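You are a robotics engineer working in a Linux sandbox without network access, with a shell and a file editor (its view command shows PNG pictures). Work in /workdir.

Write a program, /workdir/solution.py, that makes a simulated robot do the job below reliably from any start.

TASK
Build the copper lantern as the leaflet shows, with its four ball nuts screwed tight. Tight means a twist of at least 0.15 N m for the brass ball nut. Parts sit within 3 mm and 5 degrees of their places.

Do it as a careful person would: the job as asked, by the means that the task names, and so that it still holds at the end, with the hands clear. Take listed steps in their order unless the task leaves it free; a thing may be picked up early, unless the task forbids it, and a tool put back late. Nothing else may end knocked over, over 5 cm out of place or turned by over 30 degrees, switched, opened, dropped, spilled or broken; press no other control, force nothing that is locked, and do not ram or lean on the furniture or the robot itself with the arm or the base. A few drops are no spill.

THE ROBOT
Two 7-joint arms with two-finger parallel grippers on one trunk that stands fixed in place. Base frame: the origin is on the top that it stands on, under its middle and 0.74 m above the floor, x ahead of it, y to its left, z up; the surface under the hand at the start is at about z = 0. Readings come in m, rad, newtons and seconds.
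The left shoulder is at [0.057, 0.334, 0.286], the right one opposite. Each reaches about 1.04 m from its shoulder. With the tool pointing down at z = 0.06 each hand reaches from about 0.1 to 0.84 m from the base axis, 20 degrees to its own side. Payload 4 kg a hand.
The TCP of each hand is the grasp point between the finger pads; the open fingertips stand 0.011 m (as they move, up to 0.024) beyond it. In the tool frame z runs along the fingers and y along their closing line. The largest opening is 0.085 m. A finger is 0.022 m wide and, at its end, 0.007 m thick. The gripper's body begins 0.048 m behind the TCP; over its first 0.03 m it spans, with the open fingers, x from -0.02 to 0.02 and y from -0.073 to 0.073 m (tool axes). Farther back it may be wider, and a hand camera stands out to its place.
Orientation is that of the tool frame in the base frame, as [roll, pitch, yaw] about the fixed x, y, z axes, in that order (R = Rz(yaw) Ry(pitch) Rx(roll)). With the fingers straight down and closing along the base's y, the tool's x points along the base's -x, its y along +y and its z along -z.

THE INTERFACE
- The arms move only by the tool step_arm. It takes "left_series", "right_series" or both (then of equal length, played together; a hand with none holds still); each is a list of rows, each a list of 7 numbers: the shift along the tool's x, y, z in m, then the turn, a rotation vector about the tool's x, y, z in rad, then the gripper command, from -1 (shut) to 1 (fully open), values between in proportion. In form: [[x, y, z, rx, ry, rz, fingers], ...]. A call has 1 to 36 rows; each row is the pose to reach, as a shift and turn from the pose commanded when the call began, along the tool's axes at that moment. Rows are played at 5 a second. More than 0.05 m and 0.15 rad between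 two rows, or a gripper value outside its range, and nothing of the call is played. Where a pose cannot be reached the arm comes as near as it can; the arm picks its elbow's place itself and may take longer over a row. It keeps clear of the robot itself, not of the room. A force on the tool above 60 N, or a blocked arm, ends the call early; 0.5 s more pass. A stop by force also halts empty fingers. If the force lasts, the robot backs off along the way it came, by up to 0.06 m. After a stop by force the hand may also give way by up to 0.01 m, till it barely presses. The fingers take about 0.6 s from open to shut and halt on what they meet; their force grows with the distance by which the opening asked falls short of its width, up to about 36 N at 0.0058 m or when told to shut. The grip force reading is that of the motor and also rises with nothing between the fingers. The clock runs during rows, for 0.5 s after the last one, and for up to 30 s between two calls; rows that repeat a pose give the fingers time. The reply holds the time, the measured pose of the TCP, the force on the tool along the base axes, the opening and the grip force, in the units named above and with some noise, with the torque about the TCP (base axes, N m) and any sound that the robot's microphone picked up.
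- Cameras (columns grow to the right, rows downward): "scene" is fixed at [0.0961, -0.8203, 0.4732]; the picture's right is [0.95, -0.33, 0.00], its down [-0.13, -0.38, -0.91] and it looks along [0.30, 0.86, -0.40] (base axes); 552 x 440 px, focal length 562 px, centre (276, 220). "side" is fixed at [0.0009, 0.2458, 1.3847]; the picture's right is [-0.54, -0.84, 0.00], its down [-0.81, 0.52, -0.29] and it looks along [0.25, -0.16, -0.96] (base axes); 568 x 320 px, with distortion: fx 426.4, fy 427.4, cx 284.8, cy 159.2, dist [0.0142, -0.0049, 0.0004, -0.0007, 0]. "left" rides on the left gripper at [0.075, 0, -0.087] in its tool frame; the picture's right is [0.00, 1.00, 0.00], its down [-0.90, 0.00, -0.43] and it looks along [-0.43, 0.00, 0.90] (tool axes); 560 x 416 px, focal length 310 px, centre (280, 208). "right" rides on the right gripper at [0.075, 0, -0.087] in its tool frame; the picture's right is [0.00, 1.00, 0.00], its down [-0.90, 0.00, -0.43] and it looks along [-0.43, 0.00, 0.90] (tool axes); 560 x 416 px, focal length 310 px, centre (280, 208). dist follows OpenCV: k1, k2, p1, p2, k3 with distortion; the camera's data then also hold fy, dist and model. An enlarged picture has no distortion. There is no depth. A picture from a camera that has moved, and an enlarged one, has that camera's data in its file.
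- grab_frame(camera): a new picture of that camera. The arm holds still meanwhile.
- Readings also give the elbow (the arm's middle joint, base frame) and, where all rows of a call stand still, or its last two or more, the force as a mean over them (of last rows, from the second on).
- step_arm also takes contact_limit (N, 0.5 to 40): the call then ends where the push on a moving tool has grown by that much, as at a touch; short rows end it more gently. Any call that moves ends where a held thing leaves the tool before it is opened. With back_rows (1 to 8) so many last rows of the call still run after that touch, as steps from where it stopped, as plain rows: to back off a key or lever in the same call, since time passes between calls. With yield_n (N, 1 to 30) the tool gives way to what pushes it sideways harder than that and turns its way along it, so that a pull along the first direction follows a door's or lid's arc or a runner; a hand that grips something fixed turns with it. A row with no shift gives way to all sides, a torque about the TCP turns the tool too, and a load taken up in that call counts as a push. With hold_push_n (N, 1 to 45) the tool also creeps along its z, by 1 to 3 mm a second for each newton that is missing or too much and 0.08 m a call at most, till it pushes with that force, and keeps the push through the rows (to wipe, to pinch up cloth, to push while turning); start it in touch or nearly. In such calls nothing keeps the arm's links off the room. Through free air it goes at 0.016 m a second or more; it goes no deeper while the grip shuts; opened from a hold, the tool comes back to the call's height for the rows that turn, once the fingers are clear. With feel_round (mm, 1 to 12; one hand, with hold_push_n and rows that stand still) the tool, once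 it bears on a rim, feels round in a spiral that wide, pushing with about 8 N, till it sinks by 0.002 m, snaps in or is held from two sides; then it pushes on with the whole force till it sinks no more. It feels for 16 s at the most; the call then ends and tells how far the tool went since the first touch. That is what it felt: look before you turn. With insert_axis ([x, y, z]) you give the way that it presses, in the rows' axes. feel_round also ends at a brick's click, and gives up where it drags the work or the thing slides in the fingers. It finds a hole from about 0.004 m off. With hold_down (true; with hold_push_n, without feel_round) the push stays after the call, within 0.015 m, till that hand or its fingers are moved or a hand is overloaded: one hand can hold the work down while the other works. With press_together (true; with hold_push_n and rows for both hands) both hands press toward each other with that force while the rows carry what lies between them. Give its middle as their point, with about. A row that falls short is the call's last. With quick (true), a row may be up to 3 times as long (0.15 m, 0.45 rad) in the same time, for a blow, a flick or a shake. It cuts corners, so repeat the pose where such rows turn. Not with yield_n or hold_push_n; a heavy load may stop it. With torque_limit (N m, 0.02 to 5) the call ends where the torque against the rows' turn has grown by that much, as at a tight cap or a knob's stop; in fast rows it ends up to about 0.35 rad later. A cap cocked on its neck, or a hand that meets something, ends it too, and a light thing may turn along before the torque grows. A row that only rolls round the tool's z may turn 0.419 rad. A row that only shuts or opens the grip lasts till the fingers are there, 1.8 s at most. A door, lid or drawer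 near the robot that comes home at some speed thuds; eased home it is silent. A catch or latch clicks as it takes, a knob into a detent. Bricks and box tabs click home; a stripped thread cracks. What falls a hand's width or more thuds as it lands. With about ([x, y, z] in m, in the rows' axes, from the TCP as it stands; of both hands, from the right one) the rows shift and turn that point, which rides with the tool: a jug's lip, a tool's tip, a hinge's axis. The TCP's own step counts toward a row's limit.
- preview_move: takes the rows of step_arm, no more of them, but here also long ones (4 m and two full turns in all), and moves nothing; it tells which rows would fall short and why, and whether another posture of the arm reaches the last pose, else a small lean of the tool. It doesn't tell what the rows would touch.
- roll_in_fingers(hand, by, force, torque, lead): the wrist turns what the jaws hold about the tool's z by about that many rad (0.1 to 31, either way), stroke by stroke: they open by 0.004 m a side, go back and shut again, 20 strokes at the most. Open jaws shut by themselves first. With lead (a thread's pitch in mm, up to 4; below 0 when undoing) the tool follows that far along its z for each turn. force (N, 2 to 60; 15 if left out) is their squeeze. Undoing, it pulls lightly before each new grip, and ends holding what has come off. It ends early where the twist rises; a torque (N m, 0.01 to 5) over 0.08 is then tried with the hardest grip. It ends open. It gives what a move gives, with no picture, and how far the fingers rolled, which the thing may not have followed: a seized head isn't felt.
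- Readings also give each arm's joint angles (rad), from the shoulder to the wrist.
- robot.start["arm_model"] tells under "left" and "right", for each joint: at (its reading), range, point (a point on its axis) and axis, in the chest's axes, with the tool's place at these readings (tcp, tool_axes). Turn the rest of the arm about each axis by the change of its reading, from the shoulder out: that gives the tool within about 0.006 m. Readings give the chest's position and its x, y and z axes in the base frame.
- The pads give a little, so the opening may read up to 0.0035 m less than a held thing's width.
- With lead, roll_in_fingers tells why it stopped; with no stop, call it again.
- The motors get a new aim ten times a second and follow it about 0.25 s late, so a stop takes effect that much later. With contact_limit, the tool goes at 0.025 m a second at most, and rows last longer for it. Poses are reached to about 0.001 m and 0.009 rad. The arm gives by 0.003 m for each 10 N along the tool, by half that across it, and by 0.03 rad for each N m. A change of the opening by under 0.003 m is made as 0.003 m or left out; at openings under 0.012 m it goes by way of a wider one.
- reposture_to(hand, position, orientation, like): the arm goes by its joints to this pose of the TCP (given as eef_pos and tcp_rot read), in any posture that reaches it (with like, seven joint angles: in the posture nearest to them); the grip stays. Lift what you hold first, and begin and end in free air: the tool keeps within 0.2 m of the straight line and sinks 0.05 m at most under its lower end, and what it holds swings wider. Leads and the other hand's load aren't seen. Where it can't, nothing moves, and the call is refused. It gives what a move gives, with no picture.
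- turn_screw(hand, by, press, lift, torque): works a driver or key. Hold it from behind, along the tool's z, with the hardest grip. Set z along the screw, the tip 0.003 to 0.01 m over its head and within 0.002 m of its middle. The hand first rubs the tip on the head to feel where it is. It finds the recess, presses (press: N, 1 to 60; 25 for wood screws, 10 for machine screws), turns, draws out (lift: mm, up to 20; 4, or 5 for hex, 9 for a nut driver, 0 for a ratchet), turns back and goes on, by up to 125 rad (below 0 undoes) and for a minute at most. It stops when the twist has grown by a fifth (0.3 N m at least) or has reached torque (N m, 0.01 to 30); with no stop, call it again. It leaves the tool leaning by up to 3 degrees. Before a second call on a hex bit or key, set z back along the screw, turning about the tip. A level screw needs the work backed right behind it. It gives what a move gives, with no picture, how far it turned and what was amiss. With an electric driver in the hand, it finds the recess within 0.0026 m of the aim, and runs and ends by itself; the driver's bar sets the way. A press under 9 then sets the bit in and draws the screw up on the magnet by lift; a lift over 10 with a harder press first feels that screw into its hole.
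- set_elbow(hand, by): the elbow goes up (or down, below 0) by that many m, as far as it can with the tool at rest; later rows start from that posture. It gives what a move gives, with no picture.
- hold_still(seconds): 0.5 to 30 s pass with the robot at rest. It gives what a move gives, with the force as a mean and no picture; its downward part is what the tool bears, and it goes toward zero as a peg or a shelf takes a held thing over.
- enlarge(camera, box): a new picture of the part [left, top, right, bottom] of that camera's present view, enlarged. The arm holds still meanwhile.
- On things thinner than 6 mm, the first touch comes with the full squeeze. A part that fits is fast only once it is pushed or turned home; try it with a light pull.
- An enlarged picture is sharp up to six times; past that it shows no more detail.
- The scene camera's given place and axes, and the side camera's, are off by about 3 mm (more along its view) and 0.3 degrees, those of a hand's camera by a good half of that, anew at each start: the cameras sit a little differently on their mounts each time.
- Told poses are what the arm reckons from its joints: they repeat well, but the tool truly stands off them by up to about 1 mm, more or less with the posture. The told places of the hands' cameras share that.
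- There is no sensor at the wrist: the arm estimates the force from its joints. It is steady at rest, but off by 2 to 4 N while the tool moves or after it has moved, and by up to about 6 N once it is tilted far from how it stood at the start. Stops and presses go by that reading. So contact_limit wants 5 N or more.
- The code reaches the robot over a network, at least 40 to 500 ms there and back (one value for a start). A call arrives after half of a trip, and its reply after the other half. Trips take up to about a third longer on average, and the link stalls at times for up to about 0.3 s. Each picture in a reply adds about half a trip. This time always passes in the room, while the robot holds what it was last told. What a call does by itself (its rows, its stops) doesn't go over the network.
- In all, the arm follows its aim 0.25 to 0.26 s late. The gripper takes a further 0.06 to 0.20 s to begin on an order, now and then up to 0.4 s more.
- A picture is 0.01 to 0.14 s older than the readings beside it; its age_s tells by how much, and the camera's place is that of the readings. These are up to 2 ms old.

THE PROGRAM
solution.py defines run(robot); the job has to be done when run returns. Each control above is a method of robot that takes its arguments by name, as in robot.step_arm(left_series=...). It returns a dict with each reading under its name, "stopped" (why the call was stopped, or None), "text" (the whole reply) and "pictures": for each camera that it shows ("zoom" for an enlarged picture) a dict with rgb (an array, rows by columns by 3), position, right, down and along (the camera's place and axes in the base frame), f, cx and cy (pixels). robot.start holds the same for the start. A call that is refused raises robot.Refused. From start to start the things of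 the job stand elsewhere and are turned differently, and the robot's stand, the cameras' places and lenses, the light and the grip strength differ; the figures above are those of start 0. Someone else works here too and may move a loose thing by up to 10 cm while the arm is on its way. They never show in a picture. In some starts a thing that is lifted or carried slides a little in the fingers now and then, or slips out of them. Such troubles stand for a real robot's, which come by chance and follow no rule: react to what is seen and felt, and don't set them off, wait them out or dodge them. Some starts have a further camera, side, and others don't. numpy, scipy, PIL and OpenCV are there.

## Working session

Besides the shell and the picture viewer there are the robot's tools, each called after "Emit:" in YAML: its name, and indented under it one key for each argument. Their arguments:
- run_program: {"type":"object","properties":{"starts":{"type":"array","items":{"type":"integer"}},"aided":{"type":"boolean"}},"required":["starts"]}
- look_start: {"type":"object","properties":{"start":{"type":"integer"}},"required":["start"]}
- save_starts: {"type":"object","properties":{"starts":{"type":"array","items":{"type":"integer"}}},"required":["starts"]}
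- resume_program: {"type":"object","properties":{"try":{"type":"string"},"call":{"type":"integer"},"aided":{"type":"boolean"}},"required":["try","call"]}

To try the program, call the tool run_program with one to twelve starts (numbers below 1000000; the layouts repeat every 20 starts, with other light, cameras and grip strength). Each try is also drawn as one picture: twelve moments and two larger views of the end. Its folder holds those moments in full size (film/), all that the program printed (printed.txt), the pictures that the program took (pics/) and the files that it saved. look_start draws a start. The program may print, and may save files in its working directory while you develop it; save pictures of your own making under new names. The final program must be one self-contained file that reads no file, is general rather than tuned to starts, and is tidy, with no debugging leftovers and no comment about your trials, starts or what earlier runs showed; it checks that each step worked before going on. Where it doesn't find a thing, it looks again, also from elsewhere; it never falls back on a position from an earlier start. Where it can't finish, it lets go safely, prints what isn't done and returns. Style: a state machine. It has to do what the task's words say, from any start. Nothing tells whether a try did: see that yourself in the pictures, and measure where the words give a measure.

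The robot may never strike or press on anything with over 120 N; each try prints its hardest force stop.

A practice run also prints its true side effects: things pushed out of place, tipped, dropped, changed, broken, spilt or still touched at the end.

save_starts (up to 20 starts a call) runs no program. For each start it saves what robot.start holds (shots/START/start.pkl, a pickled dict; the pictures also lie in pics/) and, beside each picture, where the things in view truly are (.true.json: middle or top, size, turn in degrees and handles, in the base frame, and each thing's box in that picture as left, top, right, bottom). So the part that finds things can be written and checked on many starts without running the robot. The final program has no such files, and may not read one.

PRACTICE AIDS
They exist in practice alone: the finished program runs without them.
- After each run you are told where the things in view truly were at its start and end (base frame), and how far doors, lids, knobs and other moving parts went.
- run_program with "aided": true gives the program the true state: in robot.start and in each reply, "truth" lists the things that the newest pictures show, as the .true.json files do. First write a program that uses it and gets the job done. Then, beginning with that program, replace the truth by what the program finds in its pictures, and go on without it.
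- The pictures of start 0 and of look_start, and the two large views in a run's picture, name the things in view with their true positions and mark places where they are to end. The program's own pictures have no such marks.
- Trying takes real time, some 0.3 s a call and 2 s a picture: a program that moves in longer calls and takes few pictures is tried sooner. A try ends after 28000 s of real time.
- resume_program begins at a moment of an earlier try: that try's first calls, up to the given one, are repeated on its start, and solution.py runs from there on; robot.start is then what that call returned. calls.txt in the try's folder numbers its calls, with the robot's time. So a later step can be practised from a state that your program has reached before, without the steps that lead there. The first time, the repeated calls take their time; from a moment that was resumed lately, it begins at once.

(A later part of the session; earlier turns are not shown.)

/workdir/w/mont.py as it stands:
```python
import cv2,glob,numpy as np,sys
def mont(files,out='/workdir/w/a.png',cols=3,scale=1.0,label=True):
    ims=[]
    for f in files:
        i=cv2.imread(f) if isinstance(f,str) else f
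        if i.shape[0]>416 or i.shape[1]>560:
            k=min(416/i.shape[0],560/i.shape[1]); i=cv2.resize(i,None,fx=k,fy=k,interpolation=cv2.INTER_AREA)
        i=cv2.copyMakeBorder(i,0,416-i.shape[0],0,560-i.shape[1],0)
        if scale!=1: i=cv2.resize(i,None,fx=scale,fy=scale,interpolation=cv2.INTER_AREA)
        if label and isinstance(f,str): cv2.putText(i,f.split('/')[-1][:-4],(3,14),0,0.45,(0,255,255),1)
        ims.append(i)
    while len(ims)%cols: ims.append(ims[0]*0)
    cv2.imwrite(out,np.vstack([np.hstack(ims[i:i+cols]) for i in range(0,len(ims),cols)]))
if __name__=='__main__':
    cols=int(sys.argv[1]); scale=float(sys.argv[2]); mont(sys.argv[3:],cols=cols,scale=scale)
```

```bash
cd /workdir; cat src/e_world.py
```

```text
# ---------------------------------------------------------------- the leaflet

ALL_ROUND = np.arange(24) * np.pi / 12
LEANS = np.radians([0, 10, -10, 20, -20, 30, -30])
CLEAR_HEIGHT = 0.175        # whatever travels keeps above this


class Job:
    """One step of the leaflet: where its parts go and how they are handled (given in mm).

    `seats` are (x, y, z, yaw) on the base, and `entry` is how far above its seat a part can first
    touch. `grips` are (x, y, fingertip height, heading) on the part, across `width`.
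    """

    def __init__(self, shape, seats, entry, width, grips, squeeze=0.0, may_lean=True):
        self.shape, self.entry, self.width, self.squeeze = shape, entry * MM, width * MM, squeeze * MM
        self.seats = [upright(x * MM, y * MM, z * MM, yaw) for x, y, z, yaw in seats]
        self.grip_places, self.leans = grips, LEANS if may_lean else LEANS[:1]
        self.straddle = self.width + 16 * MM
        self.turns = np.arange(0, 6.2, shape.period) if shape.period else ALL_ROUND

    def grips(self, lean):
        """Poses of the tool in the part's frame."""
        pad, corner = 6 * MM, 11 * MM * abs(np.sin(lean))
        back = pose((0, 0, pad - fingertip_reach(self.width)))
        return [tool_pose((x * MM, y * MM, tip * MM + pad * np.cos(lean) + corner), heading, lean) @ back
                for x, y, tip, heading in self.grip_places]


def all_round(tip):
    return [(0, 0, tip, heading) for heading in ALL_ROUND]


LEAFLET = [
    Job(HOLDER, [(0, 0, 20, 0)], 5, 47.2, all_round(13)),
    Job(TEA_LIGHT, [(0, 0, 47.5, 0)], 9, 38, all_round(11), squeeze=35, may_lean=False),
    Job(POST, [(x, y, 25.5, 0) for x, y in RODS], 119.5, 15, all_round(67)),
    Job(PANE, [(52 * np.sin(a), -52 * np.cos(a), 14, a) for a in QUARTERS], 11, 4.6,
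        [(0, 0, 78, heading) for heading in (0, np.pi)]),
    Job(FRAME, [(0, 0, 125.5, 0)], 19.5, 30,
        [(51 * np.sin(a), -51 * np.cos(a), -6, a + flip) for a in QUARTERS for flip in (0, np.pi)]),
    Job(NUT, [(*RODS[k], 135.5, 0) for k in (0, 2, 1, 3)], 10, 25.4, all_round(2.5), may_lean=False),
    Job(ROOF, [(0, 0, 131, 0)], 4, 18, all_round(50)),
]
JOBS = {job.shape: job for job in LEAFLET}


# ---------------------------------------------------------------- what is on the table

TABLE_CORNER = np.array([-0.08, -0.8, 0.0])
TABLE_CELLS = np.mgrid[-0.08:0.70:0.003, -0.8:0.62:0.003].reshape(2, -1).T
VOXEL, VOXEL_COUNTS = 0.008, (98, 178, 38)
ROWS = {POST: (POST_RACK, 52 * MM, (-32 * MM, 32 * MM)), PANE: (PANE_RACK, 48 * MM, (0,))}


class Thing:
    """A part or a rack. `seat` is its pose on the base once it is fitted."""

    def __init__(self, shape, T):
        self.shape, self.T, self.seat, self.stagings = shape, T, None, 0

    @property
    def corners(self):
        return apply(self.T, self.shape.corners)

    def gap(self, points):
        local = apply(inv(self.T), points)
        return np.min([solid.gap(local) for solid in self.shape.solids], axis=0)

    def covers(self, cells, margin):
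        """Which cells of the table lie within a margin of its outline, seen from above."""
        outline = ConvexHull(self.corners[:, :2]).equations
        return (cells @ outline[:, :2].T + outline[:, 2]).max(axis=1) < margin


def best_row(matches, spacing):
    """The row of four evenly spaced places that the matches bear out best, or None."""
    places, shares = np.array([m.T[:2, 3] for m in matches]), np.array([m.share for m in matches])
    rows = [a + np.outer(first + np.arange(4), unit(b - a) * spacing)
            for a, b in itertools.permutations(places, 2) if abs(norm(b - a) - spacing) < 5 * MM
            for first in (-2, -1, 0)]
    return max(rows, default=None,
               key=lambda row: (shares * np.maximum(1 - (norm(row[:, None] - places) / 0.012) ** 2, 0)).max(1).sum())


def crowding(gap):
    return (max(0.016 - gap, 0) / 0.01) ** 2


class World:
    """The things found so far, and the room that unknown things may take up."""

    def __init__(self):
        self.base, self.things, self.mistaken = None, [], []
        self.room = None

    def all_of(self, shape):
        return [thing for thing in self.things if thing.shape is shape]

    def loose(self, shape):
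        return [thing for thing in self.all_of(shape) if thing.seat is None]

    def fitted(self):
        return [thing for thing in self.things if thing.seat is not None]

    def free_seats(self, job):
        taken = [thing.seat for thing in self.all_of(job.shape) if thing.seat is not None]
        return [seat for seat in job.seats if all(apart(seat, other) > 0.01 for other in taken)]

    def bodies(self, but=()):
        return [(thing.shape.solids, thing.T, 0.7 * MM) for thing in self.things if thing not in but]

    def move_base(self, T):
        self.base.T = T
        for thing in self.fitted():
            thing.T = T @ thing.seat

    def lantern(self):
        """The base with all that is fitted, as one shape. Panes have play, so they only hide."""
        edges, solids = [BASE.edges], list(BASE.solids)
        for thing in self.fitted():
            rows = thing.shape.edges if thing.shape is FRAME else thing.shape.edges[::2]
            solids += [Solid(apply(thing.seat, solid.corners) / MM) for solid in thing.shape.solids]
            if thing.shape is not PANE:
                edges.append(np.c_[apply(thing.seat, rows[:, :3]), rows[:, 3:6] @ thing.seat[:3, :3].T, rows[:, 6]])
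        return Shape("lantern", edges, [], solids, BASE.period)

    # ------------------------------------------------------------ taking stock

    def places(self, shape, cells):
        """Where a part of this shape could stand: on the free table, or on its own rack."""
        for other, T in self.mistaken:
            cells = cells[(norm(cells - T[:2, 3]) > 0.012) | (other is not shape)]
        heights = np.zeros(len(cells))
        for thing in self.things:
            if thing.shape is POST_RACK and shape in (NUT, POST) or thing.shape is PANE_RACK and shape is PANE:
                heights[thing.covers(cells, 0)] = shape.stored_at
            elif thing.shape is FRAME_REST and shape is FRAME:
                heights[thing.covers(cells, 0.02)] = shape.stored_at
            else:
                heights[thing.covers(cells, 0.005)] = np.nan
        if shape in (POST, PANE, FRAME) and not self.all_of({POST: POST_RACK, PANE: PANE_RACK}.get(shape, FRAME_REST)):
            heights += shape.stored_at
        return np.c_[cells, heights][~np.isnan(heights)]

    def find(self, shape, views, cells=TABLE_CELLS):
        """Adds the parts of a shape that are still missing, as far as the views show them."""
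        missing = len(JOBS[shape].seats) - len(self.all_of(shape))
        if missing <= 0:
            return
        matches = [m for m in detect(shape, views, self.places(shape, cells), self.bodies(), missing) if m.share > 0.45]
        if shape in ROWS and not self.all_of(ROWS[shape][0]):
            matches = self.find_rack(shape, matches, views)
        self.things += [Thing(shape, m.T) for m in matches[:missing]]
        if shape is FRAME and matches and not self.all_of(FRAME_REST):
            self.find_frame_rest(matches[0].T, views)

    def find_rack(self, shape, matches, views):
        """Adds the rack under a row of parts; returns the matches with those of the row first."""
        rack, spacing, offsets = ROWS[shape]
        row = best_row(matches, spacing) if len(matches) > 1 else None
        if row is None:
            return matches
        x, y = row[-1] - row[0]
        guesses = [upright(*row.mean(axis=0), 0, np.arctan2(y, x) + np.pi / 2) @ pose((x0, 0, 0)) for x0 in offsets]
        best = max((locate(rack, T, views, (3 * MM, 3 * MM, 0, 0, 0, 0.04), resting_doubt(rack), step=1.5 * MM)
                    for T in guesses), key=lambda m: m.share)
        self.things.append(Thing(rack, best.T))
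        return sorted(matches, key=lambda m: norm(row - m.T[:2, 3]).min() > 0.01)

    def find_frame_rest(self, T, views):
        """The frame lies on a bar that runs across its window one way or the other."""
        def bare(rest):
            spots = apply(rest, [(0, y * MM, 12 * MM) for y in (-28, -22, 22, 28)])
            return sum(view.sample(view.colour("table"), view.project(spots)).sum()
                       for view in views if view.shows(view.project(spots)).all())

        self.things.append(Thing(FRAME_REST, min((upright(*T[:2, 3], 0, yaw_of(T) + a) for a in QUARTERS[:2]),
                                                 key=bare)))

    def map_room(self, views):
        """Whatever no camera saw through, down to the table or to a known thing, counts as taken."""
        centres = TABLE_CORNER + VOXEL * (np.indices(VOXEL_COUNTS).reshape(3, -1).T + 0.5)
        known = [solid.corners for solid in STAND] + [apply(thing.T, solid.corners)
                                                      for thing in self.things for solid in thing.shape.solids]
        free = np.zeros(len(centres), bool)
        for view in views:
            explained = view.colour("table").astype(np.uint8)
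            for corners in known:
                if apply(inv(view.camera), corners)[:, 2].min() > 0.03:
                    cv2.fillConvexPoly(explained, cv2.convexHull(view.project(corners).astype(np.int32)), 1)
            explained = cv2.morphologyEx(explained, cv2.MORPH_CLOSE, np.ones((7, 7), np.uint8))
            free |= view.sample(explained * view.clear, view.project(centres)) > 0
        taken = np.logical_and.accumulate(~free.reshape(VOXEL_COUNTS), axis=2)
        self.room = VOXEL * (ndimage.distance_transform_edt(~taken) - ndimage.distance_transform_edt(taken) - 0.5)

    # ------------------------------------------------------------ clearance

    def stranger_gap(self, points):
        index = ((points - TABLE_CORNER) / VOXEL).astype(int)
        index = index[((index >= 0) & (index < VOXEL_COUNTS)).all(axis=1)]
        return self.room[tuple(index.T)].min(initial=1)

    def tightness(self, tool, opening, taken):
        """How crowded the hand is at a pose: 0 with room to spare, infinite where it would touch."""
        points = apply(tool, hand_skin(round(opening / MM)))
        low = points[points[:, 2] < 0.23]
        gaps = [np.inf if points[:, 2].min() > 1.5 * MM else 0]
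        gaps += [solid.gap(points[::3]).min() - 0.008 for solid in STAND if solid.gap(tool[:3, 3]) < 0.3]
        for thing in self.things:
            near = low[norm(low[:, :2] - thing.T[:2, 3]) < thing.shape.radius + 0.02]
            near = near[near[:, 2] < thing.corners[:, 2].max() + 0.02]
            gap = thing.gap(near).min(initial=1)
            gaps.append(gap + 0.012 if thing is taken and gap > 2 * MM else gap)
        if min(gaps) < 1.0 * MM:
            return np.inf
        return sum(map(crowding, gaps)) + 2 * crowding(max(self.stranger_gap(points) - 0.01, -0.04))


# ---------------------------------------------------------------- planning

class Plan:
    """Which arm takes which part by which grip, and where it goes: a seat, or a spot on the table."""

    def __init__(self, cost, arm, thing, grip, goal, seat):
        self.cost, self.arm, self.thing, self.grip, self.goal, self.seat = cost, arm, thing, grip, goal, seat


def overhead(foot, grip):
    """The tool's pose with the part straight above `foot`, at travelling height."""
    return raised(foot, CLEAR_HEIGHT - foot[2, 3] + 8 * MM * (grip[2, 3] < 0.02)) @ grip


def viewpoint(foot, grip):
    """Where the goal is looked at from; a part that is held off its middle is moved out of the view."""
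    aside = (foot @ grip)[:3, 1] * inv(grip)[1, 3]
    return shifted(overhead(foot, grip), 2.6 * aside)


class Planner:
    """Weighs the ways of moving one of a job's parts."""

    def __init__(self, world, arms, job):
        self.world, self.arms, self.job, self.known = world, arms, job, {}

    def cost(self, arm, foot, grip, taken=None):
        """What speaks against this arm holding a part at `foot`."""
        tool = foot @ grip
        key = (tool.round(4) + 0.0).tobytes()
        if (arm, key) not in self.known:
            high = [overhead(foot, grip)] + ([] if taken else [viewpoint(foot, grip)])
            self.known[arm, key] = max(arm.strain(T) for T in [tool] + high)
            if self.job.shape is NUT and not taken:
                self.known[arm, key] += abs(arm.posture(tool)[0][6])
        if self.known[arm, key] < np.inf and key not in self.known:
            self.known[key] = self.world.tightness(tool, self.job.straddle, taken)
        return self.known[arm, key] + self.known.get(key, 0)

    def plans(self, things, goals, lean):
        """Goals are (pose, seat) pairs. The cheapest plans come first."""
        plans = []
        for arm, thing in itertools.product(self.arms, things):
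            picks = sorted(((self.cost(arm, thing.T, grip, thing), grip) for grip in self.job.grips(lean)),
                           key=lambda pick: pick[0])
            for pick_cost, grip in picks[:8]:
                if pick_cost == np.inf:
                    break
                ways = [(self.cost(arm, T @ upright(yaw=turn), grip)
                         + 0.05 * abs(wrap(yaw_of(T) + turn - yaw_of(thing.T))), T @ upright(yaw=turn), seat)
                        for T, seat in goals for turn in self.job.turns]
                cost, goal, seat = min(ways, key=lambda way: way[0])
                if cost < np.inf:
                    plans.append(Plan(pick_cost + cost + 4 * abs(lean), arm, thing, grip, goal, seat))
        return sorted(plans, key=lambda plan: plan.cost)

    def free_spots(self, arms):
        """Roomy places on the table from which one of the arms takes a part with ease, best first."""
        cells = np.mgrid[0.12:0.56:0.02, -0.44:0.45:0.02].reshape(2, -1).T
        points = np.c_[cells, np.full(len(cells), 0.004)]
        others = [thing.gap(points) for thing in self.world.things] + [solid.gap(points) for solid in STAND]
        room = np.min(others + [[self.world.stranger_gap(point[None]) for point in points]], axis=0)
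        scores = np.minimum(room - self.job.shape.radius, 0.06) - 0.05 * norm(cells - self.world.base.T[:2, 3])
        easy = np.any([np.abs(norm(cells - arm.shoulder[:2]) - 0.46) < 0.16 for arm in arms], axis=0)
        scores[~easy | (room < self.job.shape.radius + 0.015)] = -np.inf
        return [upright(*cells[k]) for k in peaks(cells, scores, 0.05, 12)]

    def staging_plans(self):
        """Plans that first set a part down where it can be taken straight to its seat."""
        seats = [self.world.base.T @ seat @ upright(yaw=turn)
                 for seat in self.world.free_seats(self.job) for turn in self.job.turns]
        fitters = [arm for arm in self.arms
                   if any(self.cost(arm, T, grip) < 6 for T in seats for grip in self.job.grips(0)[:8])]
        if self.job.shape in (PANE, FRAME) or not fitters:
            return []
        goals = [(T, None) for T in self.free_spots(fitters)]
        return self.best_leaning(goals, LEANS)

    def direct_plans(self):
        goals = [(self.world.base.T @ seat, seat) for seat in self.world.free_seats(self.job)]
        return self.best_leaning(goals, self.job.leans)

    def best_leaning(self, goals, leans):
        plans = []
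        for lean in leans:
            if not plans or plans[0].cost > 4 * abs(lean) + 2:
                plans = sorted(plans + self.plans(self.world.loose(self.job.shape), goals, lean), key=lambda p: p.cost)
        return plans

    def all_plans(self):
        plans = self.direct_plans()
        if not plans or plans[0].cost > 6:
            detours = self.staging_plans()
            for plan in detours:
                plan.cost += 5 + 10 * plan.thing.stagings
            plans += detours
        return sorted(plans, key=lambda plan: plan.cost)
```

```bash
cd /workdir; cat src/f_machine.py; cat w/t_ov.py w/rp.py w/pic.py; ls runs w
```

```text
# ---------------------------------------------------------------- the state machine

class State(enum.Enum):
    SURVEY = enum.auto()
    CHOOSE = enum.auto()
    APPROACH = enum.auto()
    GRASP = enum.auto()
    CARRY = enum.auto()
    ALIGN = enum.auto()
    INSERT = enum.auto()
    SCREW = enum.auto()
    RELEASE = enum.auto()
    CHECK = enum.auto()
    SEARCH = enum.auto()
    RECOVER = enum.auto()
    INSPECT = enum.auto()
    GIVE_UP = enum.auto()
    DONE = enum.auto()


SURVEY_ROWS = {"left": (0.39, 0.22, 0.05, -0.12), "right": (-0.56, -0.39, -0.22, -0.05, 0.12)}
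HOVER = 6 * MM
CONFIRMED = 0.45            # least share of a thing's edges that a picture has to bear out
MOST_TROUBLES = 3


def level(T):
    return upright(*T[:3, 3], yaw_of(T))


class Builder:
    """Each state is a method that returns the next state."""

    def __init__(self, robot):
        self.robot = robot
        self.arms = [Arm(robot, "left"), Arm(robot, "right")]
        self.world = World()
        self.calibrated = False
        self.job = self.plan = None
        self.held = None            # the part's pose in the tool frame, while one is held
        self.troubles = 0

    # ------------------------------------------------------------ helpers

    def make_way_for(self, arm):
        for other in self.arms:
            if other is not arm:
                other.park()

    def survey_views(self):
        views = []
        for arm in self.arms:
            self.make_way_for(arm)
            arm.asked = WIDEST
            for k, y in enumerate(SURVEY_ROWS[arm.side]):
                x = (0.42, 0.25)[(k + (arm.side == "left")) % 2]
                arm.swing(tool_pose((x, y + arm.sign * 0.075, 0.38), -arm.sign * np.pi / 2))
                views.append(arm.look())
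        return views

    def calibrate_cameras(self):
        base = self.world.base
        for arm in reversed(self.arms):
            self.make_way_for(arm)
            way = base.T[:2, 3] - arm.shoulder[:2]
            x, y = arm.shoulder[:2] + unit(way) * np.clip(norm(way), 0.2, 0.64)
            views = []
            for twist in (-2.2, -0.75, 0.75, 2.2):
                arm.swing(tool_pose((x, y, 0.215), np.arctan2(way[1], way[0]) + arm.sign * twist))
                views.append(arm.look(base.corners))
            base.T = calibrate(arm.lens, views, base.T)
        self.calibrated = True

    def sight_part(self, span, turn):
        """Looks at the loose part that is wanted; returns the view if it is within `span` of its place."""
        arm, thing = self.plan.arm, self.plan.thing
        view = arm.look(thing.corners, span + 3 * MM)
        doubt = resting_doubt(thing.shape)
        doubt[3:5] = [0.02 if thing.shape is PANE else 0.005] * 2
        spans = (span, span, 0, 0, 0, turn if thing.shape.period else 0)
        match = locate(thing.shape, thing.T, [view], spans, doubt, self.world.bodies(but=[thing]), step=span / 7)
        if match.share < CONFIRMED or match.count < 20:
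            return None
        thing.T = match.T
        return view

    def sight_lantern(self, span, doubt):
        """Looks at the lantern; returns the view if it is within `span` of its place."""
        arm, world = self.plan.arm, self.world
        lantern, others = world.lantern(), world.bodies(but=[world.base] + world.fitted())
        view = arm.look(apply(world.base.T, lantern.corners), span)
        match = locate(lantern, world.base.T, [view], (span, span, 0, 0, 0, span / 0.1),
                       [doubt, doubt, 1 * MM, 0.003, 0.003, doubt / 0.1], others, step=1.2 * MM)
        if match.share < CONFIRMED and match.count > 60:
            return None
        world.move_base(match.T)
        return view

    def sight_held(self):
        """Finds how the part now sits in the fingers."""
        arm, thing, shape = self.plan.arm, self.plan.thing, self.job.shape
        if abs(arm.opening - self.job.width + 1 * MM) > 3 * MM:
            raise Trouble(f"the {shape.name} is no longer between the fingers")
        view = arm.look(apply(arm.at @ self.held, shape.corners), 6 * MM)
        spin = {ROOF: 0.05, FRAME: 0.01, PANE: 0.005}.get(shape, 1e-6)
        start = view.tool @ self.held
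        match = fit(shape, start, [view], [1 * MM, 0.4 * MM, 0.8 * MM, 0.005, 0.012, spin], pivot=view.tool,
                    reach=1.5 * MM)
        slid = locate(shape, start @ pose((0, 0, -3 * MM)), [view], (5 * MM, 0, 8 * MM, 0, 0.15, 0),
                      [5 * MM, 0.4 * MM, 8 * MM, 0.005, 0.1, spin], pivot=view.tool)
        if slid.share > match.share + 0.1:
            match = slid
        if match.share < CONFIRMED:
            raise Trouble(f"the {shape.name} does not show in the fingers")
        self.held, thing.T = inv(view.tool) @ match.T, match.T

    def goal(self):
        """Where the held part's foot has to go."""
        plan = self.plan
        if plan.seat is None:
            return plan.goal
        seat = level(self.world.base.T) @ plan.seat
        return seat @ upright(yaw=min(self.job.turns, key=lambda a: abs(wrap(yaw_of(seat) + a - yaw_of(plan.goal)))))

    def bring_foot_to(self, foot, guarded=False):
        """Moves the held part, and makes up for what the arm stays short."""
        arm = self.plan.arm
        tool = foot @ inv(self.held)
        if not guarded:
            arm.slide(tool)
        elif arm.feel(straight(arm.aim, tool, 0.005), 10):
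            raise Trouble(f"the {self.job.shape.name} met something on its way down")
        for _ in range(2):
            short = (foot - arm.at @ self.held)[:3, 3] * (1, 1, 0)
            if norm(short) > 0.4 * MM:
                arm.nudge(0.8 * short)

    # ------------------------------------------------------------ states

    def survey(self):
        """Finds the base and all parts from above."""
        if not self.calibrated:
            for arm in self.arms:
                arm.rise_to(0.38)
            for arm in sorted(self.arms, key=lambda arm: -arm.sign * arm.at[1, 3]):
                arm.unwind()
        views, world = self.survey_views(), self.world
        if not self.calibrated:
            matches = detect(BASE, views, np.c_[TABLE_CELLS, np.zeros(len(TABLE_CELLS))])
            if not matches or matches[0].share < CONFIRMED:
                raise Trouble("the lantern base was not found")
            world.base = Thing(BASE, matches[0].T)
            world.things = [world.base]
            self.calibrate_cameras()
        for shape in (FRAME, ROOF, PANE, POST, HOLDER, TEA_LIGHT, NUT):
            world.find(shape, views)
        world.map_room(views)
        return State.CHOOSE

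    def choose(self):
        """Takes the leaflet's next step and picks a part, an arm and a grip for it."""
        self.job = next((job for job in LEAFLET if self.world.free_seats(job)), None)
        if self.job is None:
            return State.INSPECT
        if not self.world.loose(self.job.shape):
            raise Trouble(f"no {self.job.shape.name} was found")
        for plan in Planner(self.world, self.arms, self.job).all_plans()[:12]:
            self.make_way_for(plan.arm)
            above_part, above_goal = overhead(plan.thing.T, plan.grip), overhead(plan.goal, plan.grip)
            if plan.arm.can_follow([above_part, plan.thing.T @ plan.grip, above_part,
                                    viewpoint(plan.goal, plan.grip), above_goal, plan.goal @ plan.grip]):
                self.plan = plan
                return State.APPROACH
        raise Trouble(f"neither arm can move the {self.job.shape.name}")

    def approach(self):
        """Checks the part from above and lowers the open fingers round it."""
        arm, thing, grip = self.plan.arm, self.plan.thing, self.plan.grip
        arm.asked = self.job.straddle
        arm.swing(overhead(level(thing.T), grip))
        if not self.sight_part(9 * MM, 0.09):
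            return State.SEARCH
        tool = self.grip_pose()
        arm.follow(straight(arm.aim, raised(tool, arm.aim[2, 3] - tool[2, 3])))
        if arm.feel(straight(arm.aim, tool, 0.005), 9):
            raise Trouble(f"the hand met something on its way to the {thing.shape.name}")
        return State.GRASP

    def grip_pose(self):
        T, grip = self.plan.thing.T, self.plan.grip
        tool = level(T) @ grip
        tool[:2, 3] = (T @ grip)[:2, 3]
        return tool

    def grasp(self):
        """Centres the fingers on the part and shuts them."""
        arm, thing = self.plan.arm, self.plan.thing
        view = self.sight_part(4 * MM, 0.04)
        if not view:
            arm.rise_to(overhead(thing.T, self.plan.grip)[2, 3])
            return State.SEARCH
        miss = (self.grip_pose() - view.tool)[:3, 3] * (1, 1, 0)
        if norm(miss) > 0.5 * MM:
            arm.nudge(miss)
        arm.grip(self.job.squeeze)
        if abs(arm.opening - self.job.width + 1 * MM) > 3 * MM:
            raise Trouble(f"the fingers did not take the {thing.shape.name}")
        offset = apply(inv(arm.at), self.grip_pose()[:3, 3])
        self.held = pose(offset * (1, 0, 1)) @ inv(self.plan.grip)
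        return State.CARRY

    def carry(self):
        """Lifts the part and takes it over its goal."""
        arm, grip = self.plan.arm, self.plan.grip
        arm.rise_to(overhead(self.plan.goal, grip)[2, 3])
        arm.swing(viewpoint(self.goal(), grip))
        return State.ALIGN

    def align(self):
        """Lines the part up over its goal: first from travelling height, then from just above."""
        arm, job = self.plan.arm, self.job
        self.sight_held()
        if self.plan.seat is None:
            self.bring_foot_to(raised(self.goal(), HOVER), guarded=True)
            return State.INSERT
        if not self.sight_lantern(7 * MM, 10 * MM):
            raise Trouble("the lantern is not where it was")
        goal = self.goal()
        self.bring_foot_to(raised(goal, CLEAR_HEIGHT - goal[2, 3]))
        self.bring_foot_to(raised(goal, job.entry + HOVER), guarded=True)
        self.plan.thing.T = arm.at @ self.held
        if CLEAR_HEIGHT - goal[2, 3] - job.entry > 0.06:
            if not self.sight_lantern(1.2 * MM, 0.7 * MM):
                raise Trouble("the lantern is not where it was")
            self.bring_foot_to(raised(self.goal(), job.entry + HOVER))
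        return State.INSERT

    def insert(self):
        """Lowers the part until it bears, and checks that this is at its seat."""
        arm, goal = self.plan.arm, self.goal()
        drop = (arm.at @ self.held)[2, 3] - goal[2, 3]
        marks = [arm.aim] + [raised(arm.aim, -depth) for depth in (HOVER + 4 * MM, max(drop - 4 * MM, HOVER + 4 * MM),
                                                                   drop + 8 * MM)]
        touched = arm.feel([T for a, b, stride in zip(marks, marks[1:], (1 * MM, 5 * MM, 1 * MM))
                            for T in straight(a, b, stride)], 8)
        left = (arm.at @ self.held)[2, 3] - goal[2, 3]
        print(f"{self.job.shape.name}: touched {touched} at {left / MM:.1f} mm")
        if self.job.shape is NUT and self.plan.seat is not None:
            return State.SCREW
        if left > 4 * MM:
            raise Trouble(f"the {self.job.shape.name} stopped {left / MM:.0f} mm above its seat")
        return State.RELEASE

    def screw(self):
        return State.DONE

    def release(self):
        """Lets go and rises clear."""
        arm, thing = self.plan.arm, self.plan.thing
        arm.grip(self.job.straddle)
        thing.T, self.held = self.goal(), None
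        arm.rise_to(overhead(thing.T, self.plan.grip)[2, 3] - max(self.plan.grip[2, 3] - 0.03, 0))
        return State.CHECK

    def check(self):
        """Looks whether the part stands where it was put."""
        arm, thing, world = self.plan.arm, self.plan.thing, self.world
        if self.plan.seat is None:
            thing.stagings += 1
            return State.CHOOSE
        arm.slide(arm.aim)
        self.sight_lantern(5 * MM, 5 * MM)
        goal = self.goal()
        view = arm.look(apply(goal, thing.shape.corners), 6 * MM)
        match = locate(thing.shape, goal, [view], (3 * MM, 3 * MM, 6 * MM, 0, 0, 0),
                       [3 * MM, 3 * MM, 5 * MM, 0.03, 0.03, 0.03 if thing.shape.period else 1e-6],
                       world.bodies(but=[thing]))
        print("   check", np.round((match.T - goal)[:3, 3] / MM, 1), np.round(turn_of(inv(goal) @ match.T), 3))
        thing.seat = self.plan.seat
        world.move_base(world.base.T)
        self.troubles = 0
        return State.CHOOSE

    def search(self):
        raise Trouble("search")

    def recover(self):
        return State.GIVE_UP

    def inspect(self):
        return State.DONE

    def give_up(self):
        return State.DONE

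    def step(self, state):
        try:
            return getattr(self, state.name.lower())()
        except (Trouble, self.robot.Refused) as trouble:
            print(f"{state.name}: {trouble}")
            self.troubles += 1
            if state is State.GIVE_UP:
                return State.DONE
            return State.RECOVER if self.troubles <= MOST_TROUBLES else State.GIVE_UP


def run(robot):
    builder, state = Builder(robot), State.SURVEY
    while state is not State.DONE:
        state = builder.step(state)
exec(open('rp.py').read().split("if __name__")[0])
# overlays straight from checkpoints: run, then state-checkpoint numbers
def one(run,n):
    folder='/workdir/runs/'+run; R=_Replay(folder,n); b,st=_restore(folder,n,R); k=len(_FITS)
    try: _drive(b,st,R,False,lambda b,s,first=[1]:not (first and first.pop()))
    except KeyboardInterrupt: pass
    return _FITS[k:]
if __name__=='__main__':
    ims=[]
    for spec in sys.argv[2:]:
        n,*idx=spec.split(':'); F=one(sys.argv[1],int(n)); ims+=[overlay(F[int(i)]) for i in idx or [0]]
    mont(ims,cols=min(3,len(ims)),scale=.85)
"""replay: rp.py run ck_call last_call [calls to draw...]"""
exec(open('/workdir/w/dev.py').read())
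exec(compile(open('/workdir/w/harness.py').read(),'harness','exec')); _ECHO[0]=True
def replay(run,first,last):
    folder='/workdir/runs/'+run; R=_Replay(folder,first)
    if first: b,st=_restore(folder,first,R)
    else: b,st=Builder(R),State.SURVEY
    try: _drive(b,st,R,False,lambda b,s:R.n>=last)
    except KeyboardInterrupt: pass
    return b
def overlay(f):
    n,shape,start,views,m,a,k=f; others=a[5] if len(a)>5 else k.get('others',())
    v=views[0]; e=visible_edges(v,shape,k.get('edges',shape.edges),m.T,list(others) if not isinstance(others,np.ndarray) else [])
    im=cv2.cvtColor(v.rgb,cv2.COLOR_RGB2BGR).copy()
    if len(e):
        px,nr,pts=v.trace(e,m.T[None]); sc=v.f/pts[0,:,2]; miss,hit=v.nearest_edges(px[0],nr[0],max(.5e-3*np.median(sc),2))
        for u,ok in zip(px[0],hit&(np.abs(miss)<2.2*(.3+1e-4*sc))): cv2.circle(im,tuple(np.round(u*16).astype(int)),14,(255,255,0) if ok else (255,0,255),-1,cv2.LINE_AA,4)
    cv2.putText(im,'%d %s %.2f'%(n,shape.name,m.share),(3,14),0,.5,(0,255,255),1); return im
if __name__=='__main__':
    a=sys.argv; b=replay(a[1],int(a[2]),int(a[3])); want=[int(x) for x in a[4:]]
    ims=[overlay(f) for f in _FITS if f[0] in want]
    if ims: mont(ims,cols=min(3,len(ims)))
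import cv2,numpy as np,pickle,sys
from mont import mont
def pics(run):
    out={}; f=open('/workdir/runs/'+run+'/rec.pkl','rb')
    try:
        while True:
            k,name,r=pickle.load(f)
            for c,p in r['pictures'].items(): out[k]=p['rgb']
    except EOFError: return out
def get(P,spec):
    a=[int(x) for x in spec.split(',')]; im=cv2.imdecode(P[a[0]],1)[...,::-1].copy()
    if len(a)>1: x,y,w=a[1:]; im=cv2.resize(im[y:y+int(w*416/560),x:x+w],(560,416),interpolation=cv2.INTER_CUBIC)
    cv2.putText(im,spec,(3,14),0,.5,(0,255,255),1); return im
if __name__=='__main__':
    P=pics(sys.argv[1]); ims=[get(P,s) for s in sys.argv[3:]]; mont(ims,cols=min(len(ims),3 if float(sys.argv[2])>.75 else 4),scale=float(sys.argv[2]))
runs:
002_start1
003_start0
004_start0
005_start0
006_start1
006_start11
006_start14
006_start3
007_start0
008_start0
009_start0
010_start0
011_start0

w:
a.png
col.py
dev.py
eyeR.npy
harness.py
lib0.py
m2.py
measure.py
mk.sh
mont.py
pic.py
rp.py
sheet.py
sheet0.png
sheet1.png
sheet2.png
sheet3.png
sheet4.png
survey_prog.py
t_aim.py
t_const.py
t_const2.py
t_det.py
t_ov.py
t_post.py
t_stock.py
```

View /workdir/w/a.png

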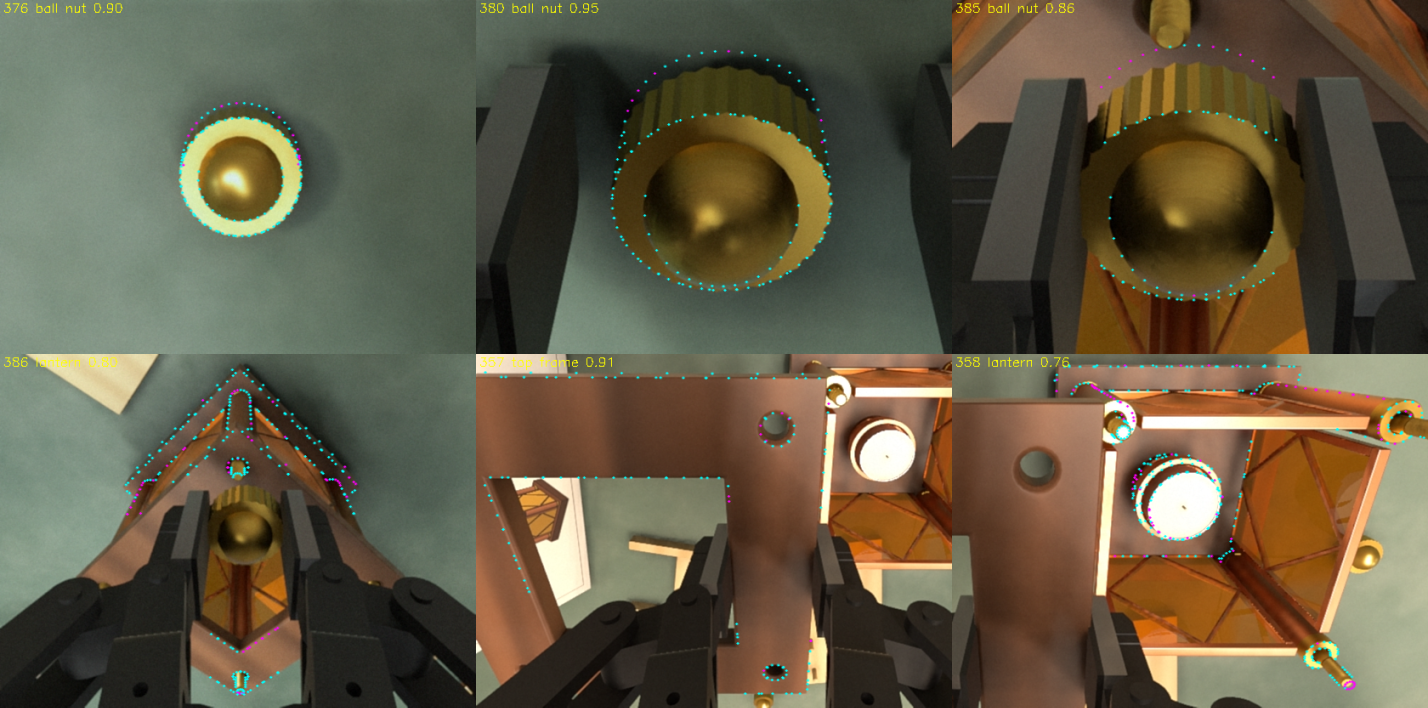

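```bash
cd /workdir; cat runs/009_start0/log.txt | cut -c1-220; ls runs/009_start0/ck; cat w/dev.py
```

```text
#222 t=0 CHOOSE
#223 t=0 APPROACH pane left cost 0.5 lean 0  [322.44 -72.29   5.5 ]
  #225 locate pane 0.94/120 d [2.2  0.06 0.66] [-5.4  23.08 -1.34]
#228 t=454 GRASP
  #229 locate pane 0.98/107 d [ 0.19 -0.5  -1.66] [ 3.36 -4.24 -0.59]
#231 t=458 CARRY
#233 t=462 ALIGN
  #234 fit pane 0.97/66 d [ 0.94 -0.08  0.92] [-0.25  8.73 -0.82]
  #234 locate pane 0.97/66 d [ 1.46 -0.11 -5.42] [ 1.    1.39 -1.06]
  #235 locate lantern 0.80/594 d [0.15 0.2  0.48] [-1.82  0.31  0.96]
  #240 locate lantern 0.81/425 d [-0.01 -0.49 -0.32] [ 1.73 -0.62 -1.92]
#243 t=480 INSERT
  #246 step_arm: stopped in row 10 (left hand): the force on the tool changed by as much as was asked
>> pane: touched True at -0.2 mm
#246 t=487 RELEASE
#248 t=491 CHECK
  #250 locate lantern 0.76/665 d [-0.07  0.2  -0.14] [-0.67 -0.69  0.56]
  #251 locate pane 1.00/93 d [-2.35 -0.89  2.42] [  7.2  -12.13   0.99]
>>    check [-2.5  0.5 -2.4] [ 0.01  0.01 -0.  ]
#251 t=492 CHOOSE
#253 t=498 APPROACH pane right cost 0.5 lean 0  [ 334.49 -215.41    5.12]
  #255 locate pane 0.92/117 d [ 1.93 -0.08  0.77] [-1.32 18.9   0.7 ]
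#258 t=513 GRASP
  #259 locate pane 0.94/106 d [ 0.48 -0.01 -1.86] [-2.62 12.59 -6.81]
#261 t=516 CARRY
#263 t=523 ALIGN
  #264 fit pane 0.89/64 d [ 1.12  0.29 -0.63] [0.2  4.43 2.91]
  #264 locate pane 0.92/52 d [7.17 0.36 5.92] [-1.09 71.44  2.81]
  #265 locate lantern 0.74/542 d [0.17 0.76 0.19] [ 0.51  1.76 -0.38]
  #272 locate lantern 0.74/348 d [ 0.07 -0.59  0.21] [-3.4   0.84  2.7 ]
#275 t=543 INSERT
  #278 step_arm: stopped in row 8 (right hand): the force on the tool changed by as much as was asked
>> pane: touched True at 1.4 mm
#278 t=551 RELEASE
#280 t=555 CHECK
  #282 locate lantern 0.73/602 d [ 0.5   0.19 -0.44] [1.21 0.47 1.65]
  #283 locate pane 0.99/93 d [-1.79 -1.36  1.67] [ 7.64 -4.01 -4.08]
>>    check [-2.   1.1 -1.7] [0.01 0.   0.  ]
#283 t=556 CHOOSE
#285 t=562 APPROACH pane left cost 0.6 lean 0  [ 330.33 -167.77    5.31]
  #287 locate pane 0.85/117 d [ 1.21 -0.05 -0.31] [-2.16 13.94 -1.99]
#290 t=578 GRASP
  #291 locate pane 0.96/109 d [ 0.25  0.01 -0.77] [ 4.03 -4.62  1.77]
#293 t=581 CARRY
#296 t=596 ALIGN
  #297 fit pane 1.00/66 d [-0.51 -0.02  0.96] [-1.27  5.33 -0.73]
  #297 locate pane 0.85/66 d [ 1.81  0.01 -3.12] [-1.26 19.87 -0.25]
  #298 locate lantern 0.75/515 d [ 0.28 -0.28 -0.35] [-0.52  0.81  0.88]
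  #304 locate lantern 0.80/372 d [ 0.1  -0.28 -0.03] [1.55 0.81 0.85]
#307 t=615 INSERT
  #310 step_arm: stopped in row 7 (left hand): the force on the tool changed by as much as was asked
>> pane: touched True at 3.0 mm
#310 t=622 RELEASE
#312 t=626 CHECK
  #314 locate lantern 0.79/582 d [ 0.02 -0.1  -0.03] [ 1.12  0.72 -2.41]
  #315 locate pane 1.00/90 d [ 1.27 -1.72  0.49] [17.59  7.04 -2.91]
>>    check [-1.9  1.  -0.5] [-0.02  0.01  0.  ]
#315 t=628 CHOOSE
#316 t=628 APPROACH pane left cost 0.1 lean 0  [ 326.62 -120.35    4.88]
  #318 locate pane 0.93/119 d [ 1.5  -0.21  0.38] [-5.72 18.57  2.81]
#321 t=643 GRASP
  #322 locate pane 0.95/113 d [-0.33 -0.12 -1.37] [ 0.65  0.04 -5.46]
#324 t=646 CARRY
#326 t=654 ALIGN
  #327 fit pane 1.00/66 d [1.64 0.37 0.82] [-4.48 11.42 -0.52]
  #327 locate pane 0.97/66 d [ 1.62  0.25 -2.42] [-1.99  2.34  0.11]
  #328 locate lantern 0.78/478 d [ 0.14 -0.65  0.06] [2.8  1.52 3.85]
  #334 locate lantern 0.82/304 d [ 0.17  0.05 -0.56] [-1.23 -0.51 -8.59]
#337 t=673 INSERT
  #340 step_arm: stopped in row 9 (left hand): the force on the tool changed by as much as was asked
>> pane: touched True at -1.4 mm
#340 t=680 RELEASE
#342 t=684 CHECK
  #344 locate lantern 0.79/547 d [-0.05  0.58  0.19] [-1.43 -1.88  0.68]
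  #345 locate pane 0.98/90 d [-2.27 -0.42  3.3 ] [ -0.61 -16.26   0.74]
>>    check [ 0.1  2.3 -3.3] [-0.    0.02 -0.  ]
#345 t=686 CHOOSE
#346 t=686 APPROACH top frame left cost 1.0 lean 0  [482.43 248.65  10.76]
  #348 locate top frame 0.90/282 d [-0.58  0.13 -0.05] [ 1.28 -0.77  0.8 ]
#351 t=699 GRASP
  #352 locate top frame 0.92/159 d [-0.22 -0.17 -1.02] [ 2.95  6.61 -0.78]
#354 t=703 CARRY
#356 t=708 ALIGN
  #357 fit top frame 0.91/127 d [ 0.54  0.28 -0.52] [3.57 6.49 4.3 ]
  #357 locate top frame 0.91/127 d [ 0.56  0.28 -3.53] [2.5  7.41 4.22]
  #358 locate lantern 0.76/372 d [-0.15 -0.89 -0.92] [ 1.23 -2.03 -0.31]
#364 t=720 INSERT
  #367 step_arm: stopped in row 10 (left hand): the force on the tool changed by as much as was asked
>> top frame: touched True at -0.9 mm
#367 t=728 RELEASE
#369 t=732 CHECK
  #371 locate lantern 0.84/203 d [-0.17  0.25  1.76] [0.79 1.68 1.15]
  #372 locate top frame 0.97/210 d [0.33 0.43 0.22] [ 3.28 -0.22 -8.49]
>>    check [-0.4 -0.4 -0.2] [-0.   -0.    0.01]
#372 t=733 CHOOSE
#374 t=739 APPROACH ball nut right cost 1.5 lean 0  [172.52  87.53   0.77]
  #376 locate ball nut 0.90/133 d [ 0.72  0.05 -0.69] [-0.36 -1.44 -0.  ]
#379 t=755 GRASP
  #380 locate ball nut 0.95/132 d [ 0.05 -0.01  0.5 ] [-0.94 -0.25  0.  ]
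#382 t=759 CARRY
#384 t=764 ALIGN
  #385 fit ball nut 0.86/76 d [ 1.51  0.39 -1.02] [-0.16 15.63 -0.  ]
  #385 locate ball nut 0.88/76 d [ 2.07  0.36 -4.58] [ 0.78 28.58 -0.  ]
  #386 locate lantern 0.80/282 d [-0.65  0.31 -0.38] [-0.74 -2.81 -4.23]
#392 t=775 INSERT
>> INSERT: right arm: the arm fell short
#394 t=780 RECOVER
#394 t=780 GIVE_UP
0222_CHOOSE.pkl
0223_APPROACH.pkl
0228_GRASP.pkl
0231_CARRY.pkl
0233_ALIGN.pkl
0243_INSERT.pkl
0246_RELEASE.pkl
0248_CHECK.pkl
0251_CHOOSE.pkl
0253_APPROACH.pkl
0258_GRASP.pkl
0261_CARRY.pkl
0263_ALIGN.pkl
0275_INSERT.pkl
0278_RELEASE.pkl
0280_CHECK.pkl
0283_CHOOSE.pkl
0285_APPROACH.pkl
0290_GRASP.pkl
0293_CARRY.pkl
0296_ALIGN.pkl
0307_INSERT.pkl
0310_RELEASE.pkl
0312_CHECK.pkl
0315_CHOOSE.pkl
0316_APPROACH.pkl
0321_GRASP.pkl
0324_CARRY.pkl
0326_ALIGN.pkl
0337_INSERT.pkl
0340_RELEASE.pkl
0342_CHECK.pkl
0345_CHOOSE.pkl
0346_APPROACH.pkl
0351_GRASP.pkl
0354_CARRY.pkl
0356_ALIGN.pkl
0364_INSERT.pkl
0367_RELEASE.pkl
0369_CHECK.pkl
0372_CHOOSE.pkl
0374_APPROACH.pkl
0379_GRASP.pkl
0382_CARRY.pkl
0384_ALIGN.pkl
0392_INSERT.pkl
0394_GIVE_UP.pkl
0394_RECOVER.pkl
import sys,pickle,glob,json,time,os
sys.path.insert(0,'/workdir/w')
for _f in sorted(glob.glob('/workdir/src/[a-z]_*.py')): exec(compile(open(_f).read(),_f,'exec'))
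from mont import mont
def truth(s):
    th={}
    for f in glob.glob(f'/workdir/shots/{s%20}/pics/*.true.json'):
        for t in json.load(open(f))['things']: th[(t['name'],tuple(t['centre']))]=t
    return list(th.values())
def draw(view,shape,T,others=(),im=None,col=(255,255,0),edges=None):
    im=view.rgb[...,::-1].copy() if im is None else im
    e=visible_edges(view,shape,shape.edges if edges is None else edges,T,list(others))
    if len(e):
        for u in view.trace(e,T[None])[0][0]: cv2.circle(im,tuple(np.round(u*16).astype(int)),12,col,-1,cv2.LINE_AA,4)
    return im
```

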